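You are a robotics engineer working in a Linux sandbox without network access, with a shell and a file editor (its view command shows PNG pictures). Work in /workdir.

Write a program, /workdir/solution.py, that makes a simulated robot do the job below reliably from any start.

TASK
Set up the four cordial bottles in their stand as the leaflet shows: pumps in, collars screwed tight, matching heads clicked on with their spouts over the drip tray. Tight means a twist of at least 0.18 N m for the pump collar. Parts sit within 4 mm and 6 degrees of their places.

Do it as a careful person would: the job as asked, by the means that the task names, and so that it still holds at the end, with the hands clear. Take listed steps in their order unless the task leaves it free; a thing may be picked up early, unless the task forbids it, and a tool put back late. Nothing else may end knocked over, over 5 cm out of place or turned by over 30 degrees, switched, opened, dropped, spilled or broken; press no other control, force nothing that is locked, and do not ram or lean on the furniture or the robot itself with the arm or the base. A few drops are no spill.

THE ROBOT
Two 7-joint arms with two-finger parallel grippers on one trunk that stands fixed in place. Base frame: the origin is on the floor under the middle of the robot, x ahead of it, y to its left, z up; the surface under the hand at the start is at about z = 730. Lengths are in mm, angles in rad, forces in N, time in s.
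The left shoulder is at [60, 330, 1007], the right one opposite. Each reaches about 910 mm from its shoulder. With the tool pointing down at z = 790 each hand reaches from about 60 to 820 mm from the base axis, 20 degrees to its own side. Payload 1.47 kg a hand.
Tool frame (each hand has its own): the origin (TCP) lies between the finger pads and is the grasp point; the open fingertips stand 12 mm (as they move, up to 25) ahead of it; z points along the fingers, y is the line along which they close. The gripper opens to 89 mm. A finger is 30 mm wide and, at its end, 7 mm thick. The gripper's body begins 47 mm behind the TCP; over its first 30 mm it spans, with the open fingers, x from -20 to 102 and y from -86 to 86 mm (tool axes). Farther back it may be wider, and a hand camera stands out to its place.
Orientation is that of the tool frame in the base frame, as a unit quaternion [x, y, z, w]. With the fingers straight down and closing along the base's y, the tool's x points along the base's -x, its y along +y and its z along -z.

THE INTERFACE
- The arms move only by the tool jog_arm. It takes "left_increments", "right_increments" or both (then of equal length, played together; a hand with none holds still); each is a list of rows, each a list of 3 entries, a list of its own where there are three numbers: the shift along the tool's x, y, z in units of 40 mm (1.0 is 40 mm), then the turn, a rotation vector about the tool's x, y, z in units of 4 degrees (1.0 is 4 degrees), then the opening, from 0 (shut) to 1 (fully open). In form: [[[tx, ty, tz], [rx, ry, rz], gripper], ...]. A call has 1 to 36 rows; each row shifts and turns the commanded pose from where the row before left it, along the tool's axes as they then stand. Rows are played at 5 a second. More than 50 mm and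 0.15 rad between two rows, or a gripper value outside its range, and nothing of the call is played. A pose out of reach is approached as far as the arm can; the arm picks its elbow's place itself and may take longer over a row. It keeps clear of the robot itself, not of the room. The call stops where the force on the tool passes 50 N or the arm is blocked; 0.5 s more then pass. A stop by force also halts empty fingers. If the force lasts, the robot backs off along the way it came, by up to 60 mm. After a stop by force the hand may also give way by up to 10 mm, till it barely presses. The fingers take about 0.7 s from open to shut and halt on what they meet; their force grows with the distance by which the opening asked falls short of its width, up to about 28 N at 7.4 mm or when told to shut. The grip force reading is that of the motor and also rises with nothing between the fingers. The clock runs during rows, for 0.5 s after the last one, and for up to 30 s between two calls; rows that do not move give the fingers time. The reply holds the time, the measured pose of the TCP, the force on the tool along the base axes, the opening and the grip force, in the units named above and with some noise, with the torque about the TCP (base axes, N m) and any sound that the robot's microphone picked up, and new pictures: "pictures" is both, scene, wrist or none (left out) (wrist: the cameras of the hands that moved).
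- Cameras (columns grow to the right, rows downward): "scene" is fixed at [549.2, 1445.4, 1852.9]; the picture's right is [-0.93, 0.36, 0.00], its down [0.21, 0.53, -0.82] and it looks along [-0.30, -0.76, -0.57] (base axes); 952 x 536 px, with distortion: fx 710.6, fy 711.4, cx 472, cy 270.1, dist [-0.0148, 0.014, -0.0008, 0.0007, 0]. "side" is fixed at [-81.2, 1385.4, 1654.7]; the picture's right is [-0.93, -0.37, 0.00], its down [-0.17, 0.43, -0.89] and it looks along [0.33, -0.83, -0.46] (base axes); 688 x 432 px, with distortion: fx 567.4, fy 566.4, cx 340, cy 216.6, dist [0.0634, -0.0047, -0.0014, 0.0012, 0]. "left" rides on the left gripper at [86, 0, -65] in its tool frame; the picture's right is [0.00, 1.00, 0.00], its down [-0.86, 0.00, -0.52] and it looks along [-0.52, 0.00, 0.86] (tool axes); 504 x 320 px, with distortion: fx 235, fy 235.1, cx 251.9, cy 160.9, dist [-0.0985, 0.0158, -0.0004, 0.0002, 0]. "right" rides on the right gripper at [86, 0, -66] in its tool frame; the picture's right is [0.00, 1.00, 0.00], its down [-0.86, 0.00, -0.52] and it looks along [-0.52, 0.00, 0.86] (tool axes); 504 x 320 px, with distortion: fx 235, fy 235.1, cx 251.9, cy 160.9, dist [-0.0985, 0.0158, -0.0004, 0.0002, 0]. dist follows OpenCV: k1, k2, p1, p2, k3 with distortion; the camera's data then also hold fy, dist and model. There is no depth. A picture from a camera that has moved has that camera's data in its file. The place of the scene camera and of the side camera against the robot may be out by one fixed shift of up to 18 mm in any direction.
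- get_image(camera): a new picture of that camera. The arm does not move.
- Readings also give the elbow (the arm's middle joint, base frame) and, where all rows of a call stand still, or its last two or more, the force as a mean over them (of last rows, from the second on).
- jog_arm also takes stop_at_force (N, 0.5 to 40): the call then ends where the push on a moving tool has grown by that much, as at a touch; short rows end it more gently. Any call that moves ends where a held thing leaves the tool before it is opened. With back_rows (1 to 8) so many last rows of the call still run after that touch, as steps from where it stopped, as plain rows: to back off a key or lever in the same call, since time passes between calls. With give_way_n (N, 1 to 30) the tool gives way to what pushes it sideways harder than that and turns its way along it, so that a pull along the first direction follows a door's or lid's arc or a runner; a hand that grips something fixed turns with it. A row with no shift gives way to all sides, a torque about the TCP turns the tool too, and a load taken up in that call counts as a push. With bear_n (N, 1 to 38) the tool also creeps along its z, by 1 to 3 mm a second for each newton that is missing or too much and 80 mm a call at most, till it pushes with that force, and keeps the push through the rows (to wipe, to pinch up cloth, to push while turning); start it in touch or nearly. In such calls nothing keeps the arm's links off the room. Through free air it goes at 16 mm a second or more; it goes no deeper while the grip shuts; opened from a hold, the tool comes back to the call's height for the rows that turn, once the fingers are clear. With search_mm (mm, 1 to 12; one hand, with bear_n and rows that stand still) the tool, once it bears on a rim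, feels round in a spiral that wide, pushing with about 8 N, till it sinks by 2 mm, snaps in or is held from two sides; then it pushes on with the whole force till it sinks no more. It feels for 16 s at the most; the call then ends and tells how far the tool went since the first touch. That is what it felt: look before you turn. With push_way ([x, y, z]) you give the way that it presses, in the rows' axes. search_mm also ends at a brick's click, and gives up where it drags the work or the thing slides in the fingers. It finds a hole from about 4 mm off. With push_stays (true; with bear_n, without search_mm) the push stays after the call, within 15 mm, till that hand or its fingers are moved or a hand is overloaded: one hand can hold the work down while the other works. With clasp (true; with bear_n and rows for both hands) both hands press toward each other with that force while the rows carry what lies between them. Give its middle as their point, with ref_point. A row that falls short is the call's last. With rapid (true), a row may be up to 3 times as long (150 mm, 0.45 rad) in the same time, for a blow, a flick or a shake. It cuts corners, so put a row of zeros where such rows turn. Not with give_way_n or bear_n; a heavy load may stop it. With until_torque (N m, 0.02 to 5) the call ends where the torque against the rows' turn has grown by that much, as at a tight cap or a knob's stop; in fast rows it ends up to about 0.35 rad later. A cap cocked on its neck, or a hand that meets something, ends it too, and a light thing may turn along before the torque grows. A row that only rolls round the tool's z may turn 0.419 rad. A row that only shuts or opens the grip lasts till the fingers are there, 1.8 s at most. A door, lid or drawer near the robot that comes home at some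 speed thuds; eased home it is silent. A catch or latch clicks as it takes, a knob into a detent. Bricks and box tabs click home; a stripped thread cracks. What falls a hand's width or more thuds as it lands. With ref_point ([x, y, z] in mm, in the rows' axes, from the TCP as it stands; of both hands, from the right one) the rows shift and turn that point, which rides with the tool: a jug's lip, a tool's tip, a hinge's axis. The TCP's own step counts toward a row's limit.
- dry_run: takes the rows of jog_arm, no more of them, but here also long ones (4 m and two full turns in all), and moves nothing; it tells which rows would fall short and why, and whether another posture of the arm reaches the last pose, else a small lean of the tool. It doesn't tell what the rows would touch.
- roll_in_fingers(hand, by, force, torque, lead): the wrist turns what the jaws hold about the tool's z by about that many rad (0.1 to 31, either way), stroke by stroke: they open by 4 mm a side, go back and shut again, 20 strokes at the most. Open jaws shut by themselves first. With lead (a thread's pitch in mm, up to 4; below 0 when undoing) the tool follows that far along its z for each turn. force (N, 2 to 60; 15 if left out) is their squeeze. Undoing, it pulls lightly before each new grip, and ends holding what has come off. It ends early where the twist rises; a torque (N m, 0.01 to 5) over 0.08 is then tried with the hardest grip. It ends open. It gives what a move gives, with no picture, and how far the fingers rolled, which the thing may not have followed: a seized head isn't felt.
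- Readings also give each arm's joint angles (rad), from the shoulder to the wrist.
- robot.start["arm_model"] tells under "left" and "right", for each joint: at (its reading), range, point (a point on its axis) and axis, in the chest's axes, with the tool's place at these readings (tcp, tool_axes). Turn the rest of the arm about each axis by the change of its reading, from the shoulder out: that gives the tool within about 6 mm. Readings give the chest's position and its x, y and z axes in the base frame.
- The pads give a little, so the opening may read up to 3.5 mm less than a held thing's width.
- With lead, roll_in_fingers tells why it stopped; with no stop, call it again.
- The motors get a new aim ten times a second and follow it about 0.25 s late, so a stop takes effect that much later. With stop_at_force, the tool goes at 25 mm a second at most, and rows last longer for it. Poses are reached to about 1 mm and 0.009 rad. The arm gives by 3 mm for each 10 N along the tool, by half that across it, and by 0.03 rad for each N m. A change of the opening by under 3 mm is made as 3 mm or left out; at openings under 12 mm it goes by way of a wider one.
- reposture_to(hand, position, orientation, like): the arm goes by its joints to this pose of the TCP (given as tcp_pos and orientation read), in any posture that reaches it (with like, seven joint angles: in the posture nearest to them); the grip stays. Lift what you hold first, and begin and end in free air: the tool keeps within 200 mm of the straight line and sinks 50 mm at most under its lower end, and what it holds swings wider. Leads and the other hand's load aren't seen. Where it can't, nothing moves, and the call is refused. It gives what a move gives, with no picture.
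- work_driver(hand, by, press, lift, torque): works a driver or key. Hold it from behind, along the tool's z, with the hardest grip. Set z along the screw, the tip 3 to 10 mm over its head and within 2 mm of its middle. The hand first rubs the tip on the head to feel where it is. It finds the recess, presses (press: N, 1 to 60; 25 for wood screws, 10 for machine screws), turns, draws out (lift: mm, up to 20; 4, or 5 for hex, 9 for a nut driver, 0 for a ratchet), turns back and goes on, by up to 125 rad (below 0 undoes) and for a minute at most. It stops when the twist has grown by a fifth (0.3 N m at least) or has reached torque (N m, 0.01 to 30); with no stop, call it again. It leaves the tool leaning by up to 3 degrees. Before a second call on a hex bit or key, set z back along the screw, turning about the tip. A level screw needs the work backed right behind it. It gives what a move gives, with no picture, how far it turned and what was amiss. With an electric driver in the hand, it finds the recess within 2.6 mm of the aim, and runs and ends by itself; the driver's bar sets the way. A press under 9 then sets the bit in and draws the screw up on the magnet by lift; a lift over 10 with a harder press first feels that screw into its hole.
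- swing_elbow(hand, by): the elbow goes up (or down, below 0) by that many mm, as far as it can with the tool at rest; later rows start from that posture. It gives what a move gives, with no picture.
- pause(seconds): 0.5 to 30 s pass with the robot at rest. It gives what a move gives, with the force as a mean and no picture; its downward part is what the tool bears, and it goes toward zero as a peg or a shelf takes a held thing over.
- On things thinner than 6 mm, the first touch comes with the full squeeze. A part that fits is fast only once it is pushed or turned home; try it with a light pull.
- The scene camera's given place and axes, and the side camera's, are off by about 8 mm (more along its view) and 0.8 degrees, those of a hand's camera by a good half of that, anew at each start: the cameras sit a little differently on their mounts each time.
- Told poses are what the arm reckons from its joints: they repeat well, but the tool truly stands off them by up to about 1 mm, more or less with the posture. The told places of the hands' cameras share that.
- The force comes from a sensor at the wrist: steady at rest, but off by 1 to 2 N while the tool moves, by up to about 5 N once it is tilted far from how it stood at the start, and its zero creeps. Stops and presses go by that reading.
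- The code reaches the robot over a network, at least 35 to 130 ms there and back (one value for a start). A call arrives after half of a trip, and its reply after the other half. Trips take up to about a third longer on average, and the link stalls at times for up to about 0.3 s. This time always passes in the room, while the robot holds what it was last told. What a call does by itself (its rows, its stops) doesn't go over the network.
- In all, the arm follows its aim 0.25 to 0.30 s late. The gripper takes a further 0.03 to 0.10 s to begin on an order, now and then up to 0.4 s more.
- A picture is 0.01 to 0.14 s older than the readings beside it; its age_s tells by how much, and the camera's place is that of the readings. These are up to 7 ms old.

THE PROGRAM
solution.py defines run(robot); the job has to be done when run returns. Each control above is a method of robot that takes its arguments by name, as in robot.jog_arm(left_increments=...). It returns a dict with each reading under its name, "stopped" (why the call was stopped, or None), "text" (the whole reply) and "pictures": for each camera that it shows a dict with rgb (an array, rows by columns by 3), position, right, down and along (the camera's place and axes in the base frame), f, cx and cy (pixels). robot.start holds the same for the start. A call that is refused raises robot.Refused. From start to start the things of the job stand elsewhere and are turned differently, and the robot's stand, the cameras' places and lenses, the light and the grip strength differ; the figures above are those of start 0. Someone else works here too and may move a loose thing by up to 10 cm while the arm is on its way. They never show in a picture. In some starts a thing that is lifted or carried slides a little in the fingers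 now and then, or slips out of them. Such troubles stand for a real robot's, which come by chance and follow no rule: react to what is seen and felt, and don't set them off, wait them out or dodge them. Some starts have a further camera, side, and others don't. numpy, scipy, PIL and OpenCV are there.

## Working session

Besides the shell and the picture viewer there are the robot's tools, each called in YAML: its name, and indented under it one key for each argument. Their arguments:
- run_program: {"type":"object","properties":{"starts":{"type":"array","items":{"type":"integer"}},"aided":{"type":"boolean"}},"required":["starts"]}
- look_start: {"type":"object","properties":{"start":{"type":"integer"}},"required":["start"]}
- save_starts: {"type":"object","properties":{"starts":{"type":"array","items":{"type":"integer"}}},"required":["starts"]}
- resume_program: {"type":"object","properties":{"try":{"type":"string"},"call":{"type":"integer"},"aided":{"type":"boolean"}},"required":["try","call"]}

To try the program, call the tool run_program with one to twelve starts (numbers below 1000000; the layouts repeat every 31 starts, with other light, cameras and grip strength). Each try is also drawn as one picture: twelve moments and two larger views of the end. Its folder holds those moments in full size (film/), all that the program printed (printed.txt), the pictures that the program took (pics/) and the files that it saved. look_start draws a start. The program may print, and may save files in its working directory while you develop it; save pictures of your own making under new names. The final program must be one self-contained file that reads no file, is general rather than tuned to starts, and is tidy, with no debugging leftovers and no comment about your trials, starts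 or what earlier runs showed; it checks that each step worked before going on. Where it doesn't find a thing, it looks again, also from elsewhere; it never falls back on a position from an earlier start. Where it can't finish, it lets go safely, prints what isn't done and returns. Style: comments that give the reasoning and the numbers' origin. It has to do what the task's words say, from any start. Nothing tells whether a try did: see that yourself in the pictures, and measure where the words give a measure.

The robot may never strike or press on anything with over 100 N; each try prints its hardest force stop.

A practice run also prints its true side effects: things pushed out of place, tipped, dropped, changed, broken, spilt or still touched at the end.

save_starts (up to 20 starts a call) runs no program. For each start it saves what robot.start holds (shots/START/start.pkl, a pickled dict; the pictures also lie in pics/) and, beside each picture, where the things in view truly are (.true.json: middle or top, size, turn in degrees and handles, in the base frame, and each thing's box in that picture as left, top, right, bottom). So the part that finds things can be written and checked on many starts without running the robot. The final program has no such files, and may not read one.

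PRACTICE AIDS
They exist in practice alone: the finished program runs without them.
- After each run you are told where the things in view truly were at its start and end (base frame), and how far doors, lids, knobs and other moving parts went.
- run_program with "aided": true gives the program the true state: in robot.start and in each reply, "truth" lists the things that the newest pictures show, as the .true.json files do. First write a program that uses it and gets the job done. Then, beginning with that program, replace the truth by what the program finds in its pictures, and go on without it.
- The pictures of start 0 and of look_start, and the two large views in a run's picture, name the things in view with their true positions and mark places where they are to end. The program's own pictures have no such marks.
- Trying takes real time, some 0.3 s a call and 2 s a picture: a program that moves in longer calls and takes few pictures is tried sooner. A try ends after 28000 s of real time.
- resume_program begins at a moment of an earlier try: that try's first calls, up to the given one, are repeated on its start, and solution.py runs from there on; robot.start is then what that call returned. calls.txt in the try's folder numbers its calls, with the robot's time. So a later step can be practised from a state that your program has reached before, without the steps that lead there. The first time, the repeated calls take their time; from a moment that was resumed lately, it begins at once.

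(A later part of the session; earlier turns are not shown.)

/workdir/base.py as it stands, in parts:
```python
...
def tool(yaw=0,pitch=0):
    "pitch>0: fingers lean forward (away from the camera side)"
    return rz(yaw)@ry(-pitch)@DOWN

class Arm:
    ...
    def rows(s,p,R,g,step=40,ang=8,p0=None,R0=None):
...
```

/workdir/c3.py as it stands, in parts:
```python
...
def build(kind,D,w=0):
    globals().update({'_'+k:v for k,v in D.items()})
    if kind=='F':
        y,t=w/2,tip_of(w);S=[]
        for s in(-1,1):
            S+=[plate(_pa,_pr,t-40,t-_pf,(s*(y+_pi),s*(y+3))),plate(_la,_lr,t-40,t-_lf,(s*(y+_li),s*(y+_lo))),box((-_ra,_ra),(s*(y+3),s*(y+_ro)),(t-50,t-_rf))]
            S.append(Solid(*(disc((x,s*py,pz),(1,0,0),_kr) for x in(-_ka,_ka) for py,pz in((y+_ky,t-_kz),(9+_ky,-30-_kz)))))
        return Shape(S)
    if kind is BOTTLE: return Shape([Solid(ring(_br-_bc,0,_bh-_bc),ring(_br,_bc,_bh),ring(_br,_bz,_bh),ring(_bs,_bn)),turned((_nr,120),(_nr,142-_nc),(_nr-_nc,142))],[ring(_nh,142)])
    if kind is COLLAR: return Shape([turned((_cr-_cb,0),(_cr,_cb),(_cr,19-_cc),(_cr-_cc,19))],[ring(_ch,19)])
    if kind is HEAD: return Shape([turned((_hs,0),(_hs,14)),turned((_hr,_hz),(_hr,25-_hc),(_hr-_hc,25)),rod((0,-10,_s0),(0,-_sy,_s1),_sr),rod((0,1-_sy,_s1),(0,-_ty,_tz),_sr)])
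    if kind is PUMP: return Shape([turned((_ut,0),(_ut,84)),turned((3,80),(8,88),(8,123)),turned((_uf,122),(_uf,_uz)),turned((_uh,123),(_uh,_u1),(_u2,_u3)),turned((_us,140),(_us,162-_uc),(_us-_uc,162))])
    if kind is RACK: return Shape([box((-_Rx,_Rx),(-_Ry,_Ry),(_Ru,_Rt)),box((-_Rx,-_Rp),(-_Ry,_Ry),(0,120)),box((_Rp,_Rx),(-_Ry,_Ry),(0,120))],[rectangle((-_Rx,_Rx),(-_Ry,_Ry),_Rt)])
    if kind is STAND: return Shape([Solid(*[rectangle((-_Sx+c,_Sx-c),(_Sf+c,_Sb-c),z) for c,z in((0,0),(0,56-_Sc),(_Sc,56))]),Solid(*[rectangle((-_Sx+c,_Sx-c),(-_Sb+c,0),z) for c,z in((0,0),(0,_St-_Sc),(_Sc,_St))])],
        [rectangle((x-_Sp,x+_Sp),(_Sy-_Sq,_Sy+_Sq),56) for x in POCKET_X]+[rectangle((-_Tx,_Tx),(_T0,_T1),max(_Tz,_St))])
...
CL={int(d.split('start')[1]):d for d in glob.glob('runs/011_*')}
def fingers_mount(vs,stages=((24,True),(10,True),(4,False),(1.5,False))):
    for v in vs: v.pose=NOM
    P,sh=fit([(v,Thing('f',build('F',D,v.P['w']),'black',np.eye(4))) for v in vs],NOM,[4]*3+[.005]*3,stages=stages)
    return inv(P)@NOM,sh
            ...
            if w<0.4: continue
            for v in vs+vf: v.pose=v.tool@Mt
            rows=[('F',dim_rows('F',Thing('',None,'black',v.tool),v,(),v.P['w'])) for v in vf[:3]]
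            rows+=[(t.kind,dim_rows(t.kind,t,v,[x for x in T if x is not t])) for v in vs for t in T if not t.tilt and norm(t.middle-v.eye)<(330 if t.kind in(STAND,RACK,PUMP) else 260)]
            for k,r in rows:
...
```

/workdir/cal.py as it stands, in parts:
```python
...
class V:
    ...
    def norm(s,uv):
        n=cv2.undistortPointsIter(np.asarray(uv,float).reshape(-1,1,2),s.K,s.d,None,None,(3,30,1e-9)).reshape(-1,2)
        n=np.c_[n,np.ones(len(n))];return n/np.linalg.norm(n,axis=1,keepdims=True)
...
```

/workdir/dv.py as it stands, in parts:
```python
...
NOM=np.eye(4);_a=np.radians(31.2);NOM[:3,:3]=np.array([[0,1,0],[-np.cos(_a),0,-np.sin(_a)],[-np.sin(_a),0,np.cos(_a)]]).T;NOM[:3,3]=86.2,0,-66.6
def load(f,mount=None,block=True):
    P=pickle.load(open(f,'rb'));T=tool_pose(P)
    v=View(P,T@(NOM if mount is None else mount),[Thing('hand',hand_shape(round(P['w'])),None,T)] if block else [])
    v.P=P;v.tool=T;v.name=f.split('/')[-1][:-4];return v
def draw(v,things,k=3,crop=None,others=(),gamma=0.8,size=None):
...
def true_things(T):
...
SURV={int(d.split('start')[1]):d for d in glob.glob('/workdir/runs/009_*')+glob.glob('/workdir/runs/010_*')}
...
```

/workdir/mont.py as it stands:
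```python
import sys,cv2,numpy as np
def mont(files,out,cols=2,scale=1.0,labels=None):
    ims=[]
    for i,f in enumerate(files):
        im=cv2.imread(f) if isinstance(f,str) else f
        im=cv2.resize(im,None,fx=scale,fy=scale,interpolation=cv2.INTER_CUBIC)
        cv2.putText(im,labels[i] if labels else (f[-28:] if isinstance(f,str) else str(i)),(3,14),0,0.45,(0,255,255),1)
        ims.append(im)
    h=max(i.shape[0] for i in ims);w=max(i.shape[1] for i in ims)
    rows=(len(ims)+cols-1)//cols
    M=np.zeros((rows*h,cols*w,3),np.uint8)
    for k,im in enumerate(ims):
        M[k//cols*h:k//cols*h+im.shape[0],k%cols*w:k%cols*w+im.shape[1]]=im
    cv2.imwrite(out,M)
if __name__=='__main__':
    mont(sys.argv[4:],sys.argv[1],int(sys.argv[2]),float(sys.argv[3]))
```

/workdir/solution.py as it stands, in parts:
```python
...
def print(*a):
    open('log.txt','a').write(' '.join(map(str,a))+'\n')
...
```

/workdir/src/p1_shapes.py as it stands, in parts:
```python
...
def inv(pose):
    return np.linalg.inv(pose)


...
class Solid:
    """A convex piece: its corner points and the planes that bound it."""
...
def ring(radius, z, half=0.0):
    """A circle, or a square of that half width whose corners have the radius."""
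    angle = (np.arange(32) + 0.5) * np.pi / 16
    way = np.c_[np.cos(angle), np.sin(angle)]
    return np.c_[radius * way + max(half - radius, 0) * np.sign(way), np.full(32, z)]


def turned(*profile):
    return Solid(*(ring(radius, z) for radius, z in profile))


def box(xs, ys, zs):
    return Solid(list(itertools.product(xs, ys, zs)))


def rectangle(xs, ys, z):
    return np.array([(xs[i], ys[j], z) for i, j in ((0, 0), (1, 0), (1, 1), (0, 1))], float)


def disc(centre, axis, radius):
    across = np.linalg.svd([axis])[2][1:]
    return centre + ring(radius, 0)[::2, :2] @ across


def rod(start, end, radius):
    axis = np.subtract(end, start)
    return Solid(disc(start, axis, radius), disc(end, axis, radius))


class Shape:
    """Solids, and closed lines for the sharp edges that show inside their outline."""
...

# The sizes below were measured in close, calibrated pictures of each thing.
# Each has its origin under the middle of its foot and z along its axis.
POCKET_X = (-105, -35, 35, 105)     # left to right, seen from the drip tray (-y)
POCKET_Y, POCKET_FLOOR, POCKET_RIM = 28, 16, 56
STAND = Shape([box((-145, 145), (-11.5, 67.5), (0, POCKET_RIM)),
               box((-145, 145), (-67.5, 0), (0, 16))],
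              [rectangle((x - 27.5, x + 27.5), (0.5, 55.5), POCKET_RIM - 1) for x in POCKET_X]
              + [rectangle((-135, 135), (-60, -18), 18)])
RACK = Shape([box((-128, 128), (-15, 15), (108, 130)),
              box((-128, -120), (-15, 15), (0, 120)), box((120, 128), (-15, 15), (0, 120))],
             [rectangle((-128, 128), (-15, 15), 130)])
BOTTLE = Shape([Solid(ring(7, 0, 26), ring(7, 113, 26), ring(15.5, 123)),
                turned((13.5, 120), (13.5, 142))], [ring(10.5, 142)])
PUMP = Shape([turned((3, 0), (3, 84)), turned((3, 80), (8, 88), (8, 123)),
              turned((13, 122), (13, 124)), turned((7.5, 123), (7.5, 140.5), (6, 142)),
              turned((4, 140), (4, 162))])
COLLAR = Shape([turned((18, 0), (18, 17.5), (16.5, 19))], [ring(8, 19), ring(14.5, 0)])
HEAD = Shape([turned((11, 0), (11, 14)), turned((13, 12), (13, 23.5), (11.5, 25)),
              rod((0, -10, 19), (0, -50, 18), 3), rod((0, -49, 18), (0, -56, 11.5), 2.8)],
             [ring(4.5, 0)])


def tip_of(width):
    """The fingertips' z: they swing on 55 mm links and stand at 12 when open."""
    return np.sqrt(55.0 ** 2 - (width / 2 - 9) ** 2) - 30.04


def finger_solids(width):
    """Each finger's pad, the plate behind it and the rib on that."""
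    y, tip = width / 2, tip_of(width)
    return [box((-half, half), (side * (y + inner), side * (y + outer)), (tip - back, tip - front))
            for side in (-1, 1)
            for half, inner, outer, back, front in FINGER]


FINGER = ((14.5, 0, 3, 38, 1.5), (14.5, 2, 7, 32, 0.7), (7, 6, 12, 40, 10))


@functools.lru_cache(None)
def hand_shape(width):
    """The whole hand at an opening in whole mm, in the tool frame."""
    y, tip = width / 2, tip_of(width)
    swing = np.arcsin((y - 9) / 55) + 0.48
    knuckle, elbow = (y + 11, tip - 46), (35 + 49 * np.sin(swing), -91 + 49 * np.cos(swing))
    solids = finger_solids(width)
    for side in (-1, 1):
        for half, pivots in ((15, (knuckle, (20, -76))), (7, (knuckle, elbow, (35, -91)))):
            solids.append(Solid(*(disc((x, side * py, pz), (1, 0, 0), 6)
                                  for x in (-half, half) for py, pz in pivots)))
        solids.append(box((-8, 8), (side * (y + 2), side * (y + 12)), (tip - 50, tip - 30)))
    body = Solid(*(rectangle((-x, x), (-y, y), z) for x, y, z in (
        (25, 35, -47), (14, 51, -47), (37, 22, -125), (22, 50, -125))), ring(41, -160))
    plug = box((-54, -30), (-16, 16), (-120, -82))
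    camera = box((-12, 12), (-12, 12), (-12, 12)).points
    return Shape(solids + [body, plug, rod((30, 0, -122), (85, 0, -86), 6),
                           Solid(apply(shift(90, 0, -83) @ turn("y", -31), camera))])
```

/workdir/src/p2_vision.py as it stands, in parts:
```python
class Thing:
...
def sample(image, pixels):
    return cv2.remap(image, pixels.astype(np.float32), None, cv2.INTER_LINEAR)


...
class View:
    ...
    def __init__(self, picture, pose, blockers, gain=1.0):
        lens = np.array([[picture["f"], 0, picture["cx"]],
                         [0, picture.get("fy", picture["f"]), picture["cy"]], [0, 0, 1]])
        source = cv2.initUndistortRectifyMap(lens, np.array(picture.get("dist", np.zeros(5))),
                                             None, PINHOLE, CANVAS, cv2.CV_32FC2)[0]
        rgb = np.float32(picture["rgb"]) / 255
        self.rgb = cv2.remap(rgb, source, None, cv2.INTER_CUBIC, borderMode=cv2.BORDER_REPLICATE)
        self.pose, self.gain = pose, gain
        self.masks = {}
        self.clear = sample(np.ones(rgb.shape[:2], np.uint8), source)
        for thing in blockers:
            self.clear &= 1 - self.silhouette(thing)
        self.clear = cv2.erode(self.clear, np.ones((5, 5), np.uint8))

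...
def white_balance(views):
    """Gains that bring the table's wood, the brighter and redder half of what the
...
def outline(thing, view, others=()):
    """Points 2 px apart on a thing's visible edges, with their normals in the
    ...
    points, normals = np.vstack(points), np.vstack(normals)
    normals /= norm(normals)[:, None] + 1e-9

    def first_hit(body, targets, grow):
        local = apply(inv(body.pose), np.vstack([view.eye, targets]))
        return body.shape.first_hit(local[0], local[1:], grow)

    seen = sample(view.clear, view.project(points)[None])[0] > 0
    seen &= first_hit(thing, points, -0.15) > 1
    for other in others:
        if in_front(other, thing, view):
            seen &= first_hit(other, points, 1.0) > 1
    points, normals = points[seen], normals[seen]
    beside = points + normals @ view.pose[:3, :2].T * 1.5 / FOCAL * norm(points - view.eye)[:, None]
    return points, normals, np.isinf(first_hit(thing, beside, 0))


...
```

```bash
cd /workdir && python - <<'E'
s=open('src/p1_shapes.py').read()
i=s.index('    def first_hit');j=s.index('# The sizes below')
s=s[:i]+'''    def nearness(self, eye, points, grow):
        """For rays from the eye, the distance to the point over the distance at which
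        they meet the grown shape: above 1 it hides the point, at 0 it is missed."""
        rays, nearest = np.float32(points - eye).T, np.zeros(len(points))
        for solid in self.solids:
            outside = solid.planes[:, :3] @ eye + solid.planes[:, 3] - grow
            cuts = np.float32(solid.planes[:, :3] / -outside[:, None]) @ rays
            enter = cuts[outside > 0].min(0, initial=np.inf)
            leave = cuts[outside < 0].max(0, initial=0)
            nearest = np.maximum(nearest, np.where(enter > leave, enter, 0))
        return nearest


'''+s[j:]
open('src/p1_shapes.py','w').write(s)
s=open('src/p2_vision.py').read()
s=s.replace('first_hit(thing, points, -0.15) > 1','nearness(thing, points, -0.15) < 1').replace('first_hit(other, points, 1.0) > 1','nearness(other, points, 1.0) < 1').replace('np.isinf(first_hit(thing, beside, 0))','nearness(thing, beside, 0) == 0').replace('first_hit','nearness')
s=s.replace('''        self.clear = sample(np.ones(rgb.shape[:2], np.uint8), source)
''','''        # The palm can show in the lowest rows.
        self.clear = sample(np.ones(rgb.shape[:2], np.uint8)[:-20], source)
''')
open('src/p2_vision.py','w').write(s)
s=open('c3.py').read()
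s=s.replace("stages=((24,True),(10,True),(4,False),(1.5,False))","stages=((30,True),(20,True),(12,True),(7,True),(4,True),(2,False),(1.2,False))").replace("fs[:6]","fs[:3]")
s=s.replace("            for v in vs+vf: v.pose=v.tool@Mt\n","""            for v in vs: v.pose=v.tool@Mt
            Mx=Mt.copy();Mx[:3,3]+=(Mf@inv(Mt))[:3,3]*(abs((Mf@inv(Mt))[2,3])>0.5)
            for v in vf: v.pose=v.tool@Mx
""").replace("for v in vs for t in T if not t.tilt and","for v in vs for t in T if w>0.5 and not t.tilt and").replace("t-40,t-_pf","t-39,t-_pf").replace("t-40,t-_lf","t-39.5,t-_lf").replace("(t-50,t-_rf)","(t-45,t-_rf)")
open('c3.py','w').write(s)
E
time python c3.py 1.2 1.1 1.0 | tail -7
cat > g1.py <<'E'
from c3 import *
M=pickle.load(open('mounts_cl.pkl','rb'));ims=[]
s,c=49,'L'
T=true_things(pickle.load(open(CL[s]+'/start.pkl','rb'))['truth'])
for f in sorted(glob.glob(CL[s]+f'/{c}??.pkl'))[-2:]:
    v=load(f,M[s,c]);t=Thing('',build(STAND,D),None,T[0].pose);ims.append(draw(v,[t],crop=t,size=1000)[::-1,::-1])
mont(ims,'v/m1.png',2)
E
python g1.py
```

```text
0.65 pa=14.63 pr=2.98 pf=1.40 pi=0.12 la=16.05 lr=1.01 lf=2.17 li=1.88 lo=7.00 ra=7.98 ro=13.83 rf=11.81 ka=13.13 kr=6.13 ky=11.00 kz=46.02
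0.59 bh=25.44 br=8.18 bz=116.16 bs=15.74 bn=123.27 nr=13.36 nh=10.50 nc=0.21 bc=1.12
0.72 Sx=144.08 Sb=67.04 Sf=-11.87 St=16.04 Sc=0.05 Sp=26.81 Sq=27.42 Sy=27.52 Tx=134.07 T0=-61.13 T1=-17.56 Tz=21.54
0.59 ut=2.96 uf=13.14 uz=124.22 uh=7.45 u1=141.43 u2=6.32 u3=142.50 us=3.99 uc=0.12
0.67 Rx=129.77 Ry=14.99 Rt=129.78 Ru=108.19 Rp=122.25
0.69 cr=17.58 cc=1.28 ch=8.06 cb=0.05
0.59 hs=10.70 hr=12.82 hz=13.69 hc=1.75 s0=19.36 s1=18.31 sy=50.52 sr=2.84 ty=55.58 tz=12.23
real	2m7.159s
user	2m7.664s
sys	0m0.762s
```

View /workdir/v/m1.png

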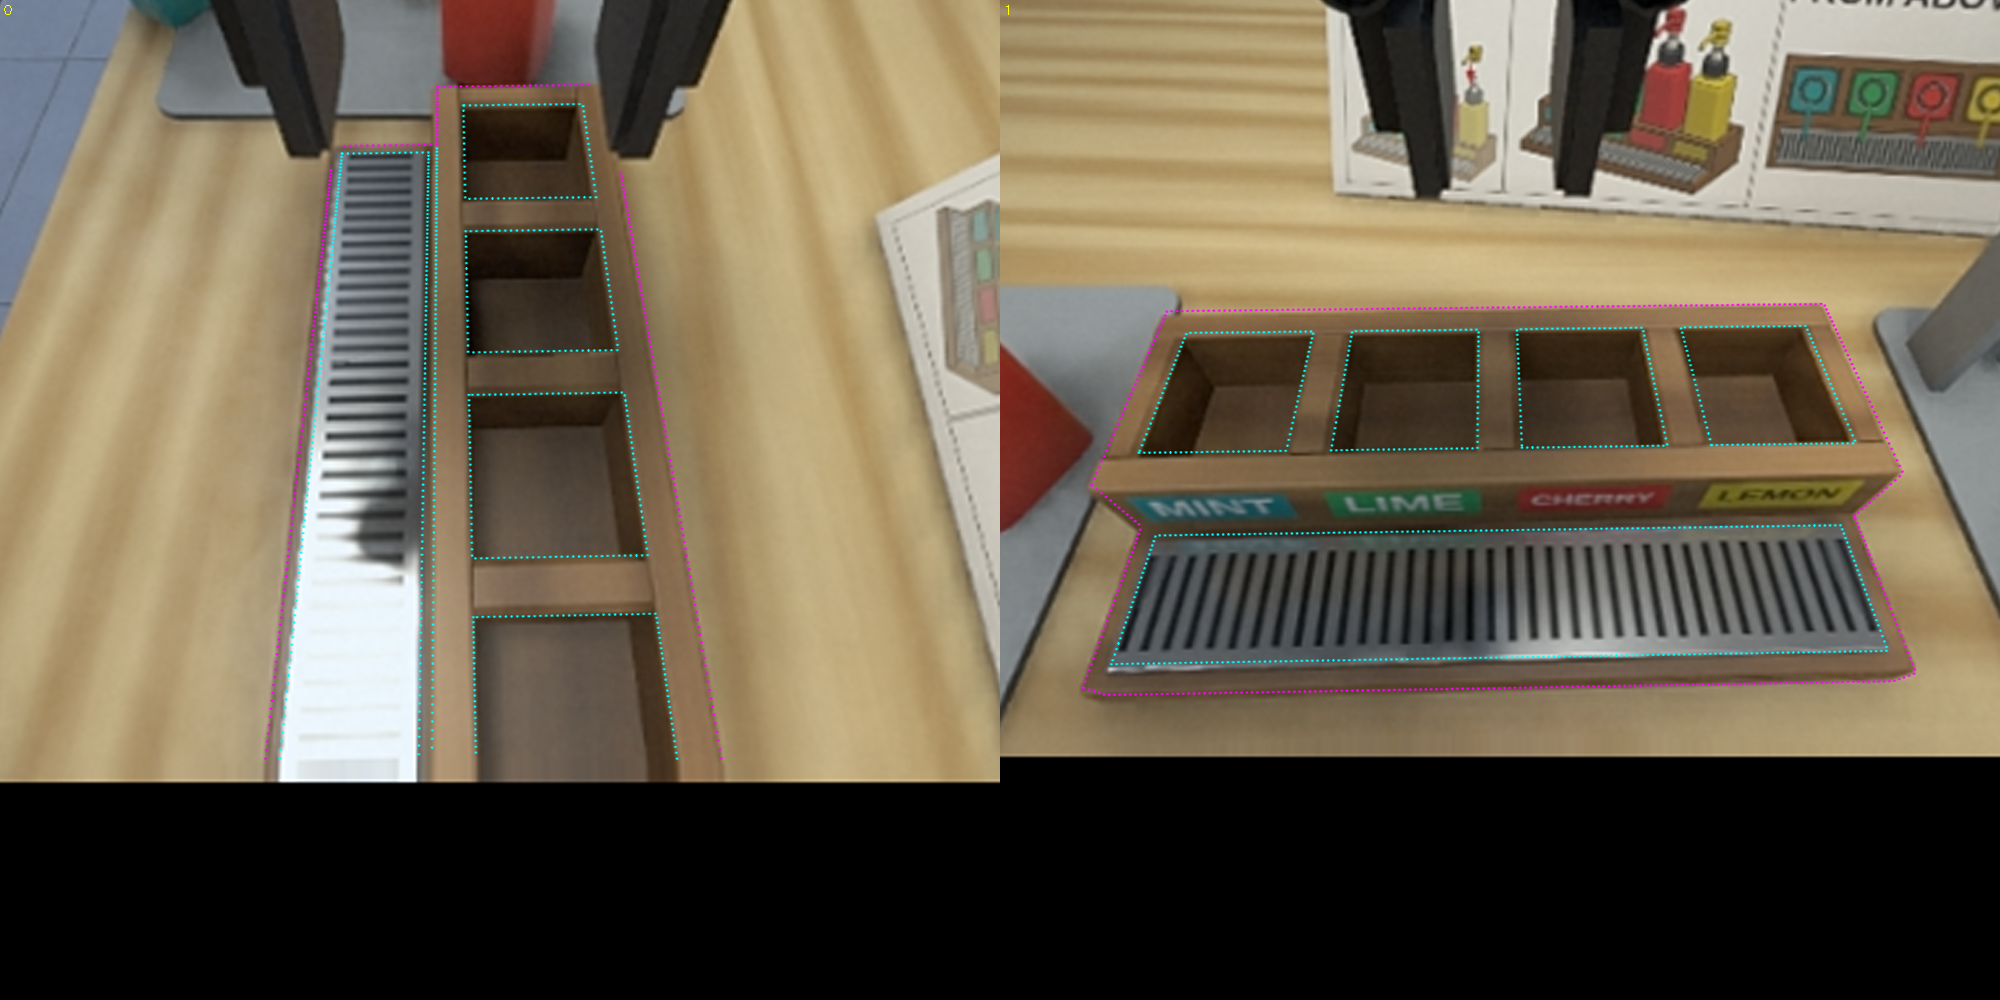

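```bash
cd /workdir && python - <<'E'
s=open('src/p1_shapes.py').read()
i=s.index('# The sizes below');j=s.index('def tip_of')
s=s[:i]+'''# The sizes below were measured in close, calibrated pictures of each thing.
# Each has its origin under the middle of its foot and z along its axis.
POCKET_X = (-105, -35, 35, 105)     # left to right, seen from the drip tray (-y)
POCKET_Y, POCKET_FLOOR, POCKET_RIM = 27.5, 16, 56
STAND = Shape([box((-144.1, 144.1), (-11.9, 67), (0, POCKET_RIM)),
               box((-144.1, 144.1), (-67, 0), (0, 16))],
              [rectangle((x - 26.8, x + 26.8), (0.1, 54.9), POCKET_RIM) for x in POCKET_X]
              + [rectangle((-134, 134), (-61.3, -17.5), 21.5)])     # the drip tray
RACK = Shape([box((-130, 130), (-15, 15), (108, 130)),
              box((-130, -122), (-15, 15), (0, 109)), box((122, 130), (-15, 15), (0, 109))],
             [rectangle((-130, 130), (-15, 15), 130)])
BOTTLE = Shape([Solid(ring(7, 0, 24.3), ring(8.2, 1.2, 25.5), ring(8.2, 116, 25.5), ring(15.7, 123.3)),
                turned((13.4, 120), (13.4, 142))], [ring(10.5, 142)])
PUMP = Shape([turned((3, 0), (3, 84)), turned((3, 80), (8, 88), (8, 123)),      # tube, body
              turned((13.1, 122), (13.1, 124.2)),                               # flange
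              turned((7.5, 123), (7.5, 141.4), (6.3, 142.5)), turned((4, 140), (4, 162))])
COLLAR = Shape([turned((17.6, 0), (17.6, 17.7), (16.3, 19))], [ring(8, 19), ring(14.5, 0)])
HEAD = Shape([turned((10.7, 0), (10.7, 15)), turned((12.8, 13.7), (12.8, 23.3), (11.1, 25)),
              rod((0, -10, 19.4), (0, -50.5, 18.3), 2.85),                      # the spout
              rod((0, -49.5, 18.3), (0, -55.6, 12.2), 2.85)], [ring(4.5, 0)])


'''+s[j:]
i=s.index('def finger_solids');j=s.index('    body = Solid')
s=s[:i]+'''def finger_solids(width):
    """For each finger the pad, the plate behind it, the rib on that and the inner link."""
    y, tip, solids = width / 2, tip_of(width), []
    pad = ring(3, 0)[:, :2]
    pad += np.sign(pad) * (11.6, 15.8) + (0, tip - 20.2)
    for side in (-1, 1):
        solids += [Solid(*(np.insert(pad, 1, side * (y + depth), 1) for depth in (0.1, 3))),
                   box((-15.8, 15.8), (side * (y + 1.9), side * (y + 7.05)), (tip - 39.3, tip - 2.5)),
                   box((-8, 8), (side * (y + 3), side * (y + 13.8)), (tip - 45, tip - 11.8)),
                   link(side, 13.1, (y + 11, tip - 46), (20, -76))]
    return solids


def link(side, half, *pivots):
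    return Solid(*(disc((x, side * y, z), (1, 0, 0), 6.1) for x in (-half, half) for y, z in pivots))


@functools.lru_cache(None)
def hand_shape(width):
    """The whole hand at an opening in whole mm, in the tool frame."""
    swing = np.arcsin((width / 2 - 9) / 55) + 0.48
    solids = finger_solids(width) + [
        link(side, 7, (width / 2 + 11, tip_of(width) - 46), (35, -91),
             (35 + 49 * np.sin(swing), -91 + 49 * np.cos(swing))) for side in (-1, 1)]
'''+s[j:]
open('src/p1_shapes.py','w').write(s)
E
cat > g1.py <<'E'
from dv import *
CL={int(d.split('start')[1]):d for d in glob.glob('runs/011_*')}
M=pickle.load(open('mounts_cl.pkl','rb'));ims=[]
for s,c,name,k in ((49,'L','cordial bottle2',2),(45,'L','cordial bottle1',1),(49,'R','pump head2',1),(53,'R','pump collar2',1),(53,'R','pump1',1),(57,'R','pump head0',1),(57,'R','pump head1',1),(57,'R','pump head2',1),(53,'R','pump head1',1),(34,'R','pump head1',1),(38,'R','pump head1',1)):
    T=true_things(pickle.load(open(CL[s]+'/start.pkl','rb'))['truth']);t=[x for x in T if x.name==name][0]
    vs=[load(f,M[s,c]) for f in sorted(glob.glob(CL[s]+f'/{c}??.pkl'))]
    vs.sort(key=lambda v:-len(outline(t,v,[x for x in T if x is not t])[0]))
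    if not t.tilt: t.pose=fit([(v,t) for v in vs[:3]],t.pose,[3,3,2,.001,.001,.1])[0]
    for v in vs[:k]: ims.append(draw(v,[] if t.tilt else [t],crop=t,size=480)[::-1,::-1].copy())
mont(ims,'v/m1.png',4)
out={}
for s,d in sorted(SURV.items()):
    for c in 'LR':
        vs=[load(f,None,False) for f in sorted(glob.glob(d+f'/{c}?.pkl'))];g=white_balance(vs)
        for v in vs: v.gain=g;v.pose=NOM
        P,sh=fit([(v,Thing('f',Shape(finger_solids(v.P['w'])),'black',np.eye(4))) for v in vs],NOM,[4]*3+[.005]*3,stages=((30,True),(20,True),(12,True),(7,True),(4,True),(2,False),(1.2,False)))
        out[s,c]=inv(P)@NOM;print('%.2f'%sh,end=' ')
pickle.dump(out,open('mounts.pkl','wb'))
E
python g1.py
```

```text
0.70 0.63 0.69 0.70 0.68 0.65 0.70 0.62 0.64 0.66 0.63 0.62 0.61 0.57 0.63 0.69 0.67 0.53 0.73 0.67 0.67 0.64 0.64 0.63 0.72 0.60 0.70 0.71 0.69 0.63 0.79 0.67 0.57 0.61 0.58 0.62 
```

View /workdir/v/m1.png

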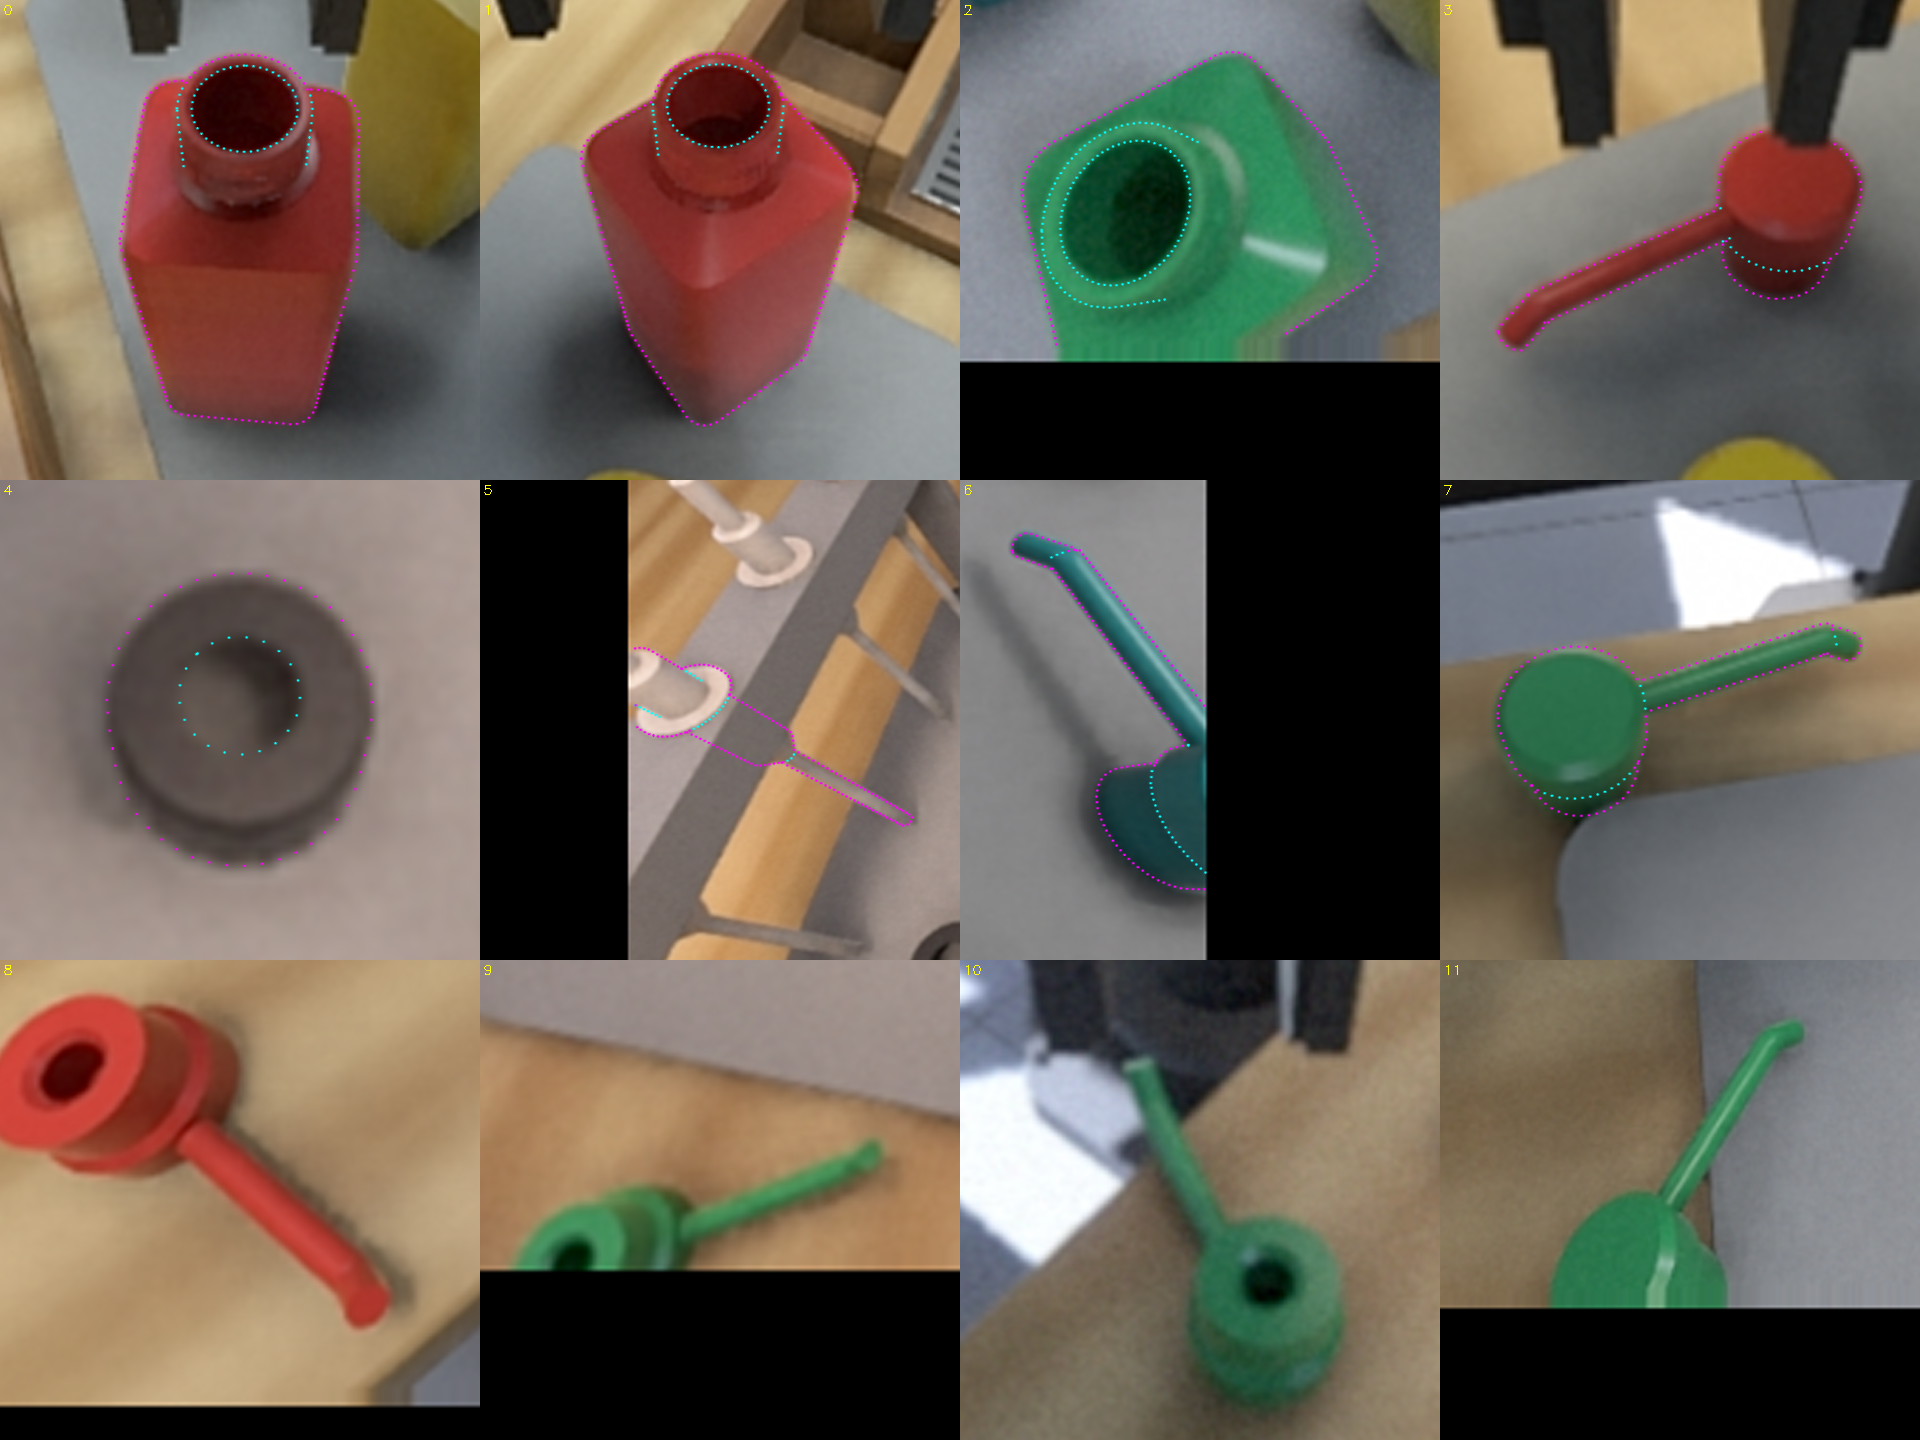

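```bash
cd /workdir
cat > g1.py <<'E'
from cal import *
cl,cr=pickle.load(open('cal19.pkl','rb'))
R=[V(f,cr) for f in sorted(glob.glob('runs/005_start19/R*.pkl'))]
def ray(i,u,v): return R[i].p,R[i].R@R[i].norm([503-u/1.3,319-v/1.3])[0]
def on(r,p,n): return r[0]+r[1]*((np.array(p)-r[0])@n)/(r[1]@n)
up=np.array([0,0,1.])
a=on(ray(2,272,172),[0,0,734],up);a2=on(ray(4,387,237),[0,0,734],up);b=on(ray(4,373,35),[0,0,734],up);b2=on(ray(0,25,207),[0,0,734],up);f=on(ray(4,544,246),[0,0,733],up)
u=(a-b2)/np.linalg.norm(a-b2);t=on(ray(6,287,111),a,u);t2=on(ray(4,655,95),a,u)
print(a,a2,b,b2,f,t,t2,np.linalg.norm(a-b2),sep='\n');print(np.degrees(np.arctan2(np.hypot(*(t2-a2)[:2]),(t2-a2)[2])))
n=np.cross(u,t2-a2);t=on(ray(6,287,111),a2,n);print(t,np.linalg.norm(t-a2))
E
python g1.py
```

```text
[ 670.76062405 -177.67276628  734.        ]
[ 675.06831633 -178.31124528  734.        ]
[696.40395757 247.5230173  734.        ]
[692.37910057 247.6609989  734.        ]
[ 860.58517593 -191.50714963  733.        ]
[ 837.73830892 -186.15975568  998.52939478]
[ 807.43113029 -184.61933006  941.37693136]
425.8828129030358
32.57841758440618
[ 845.11943874 -185.25705743 1000.33235109] 316.0673184235344
```

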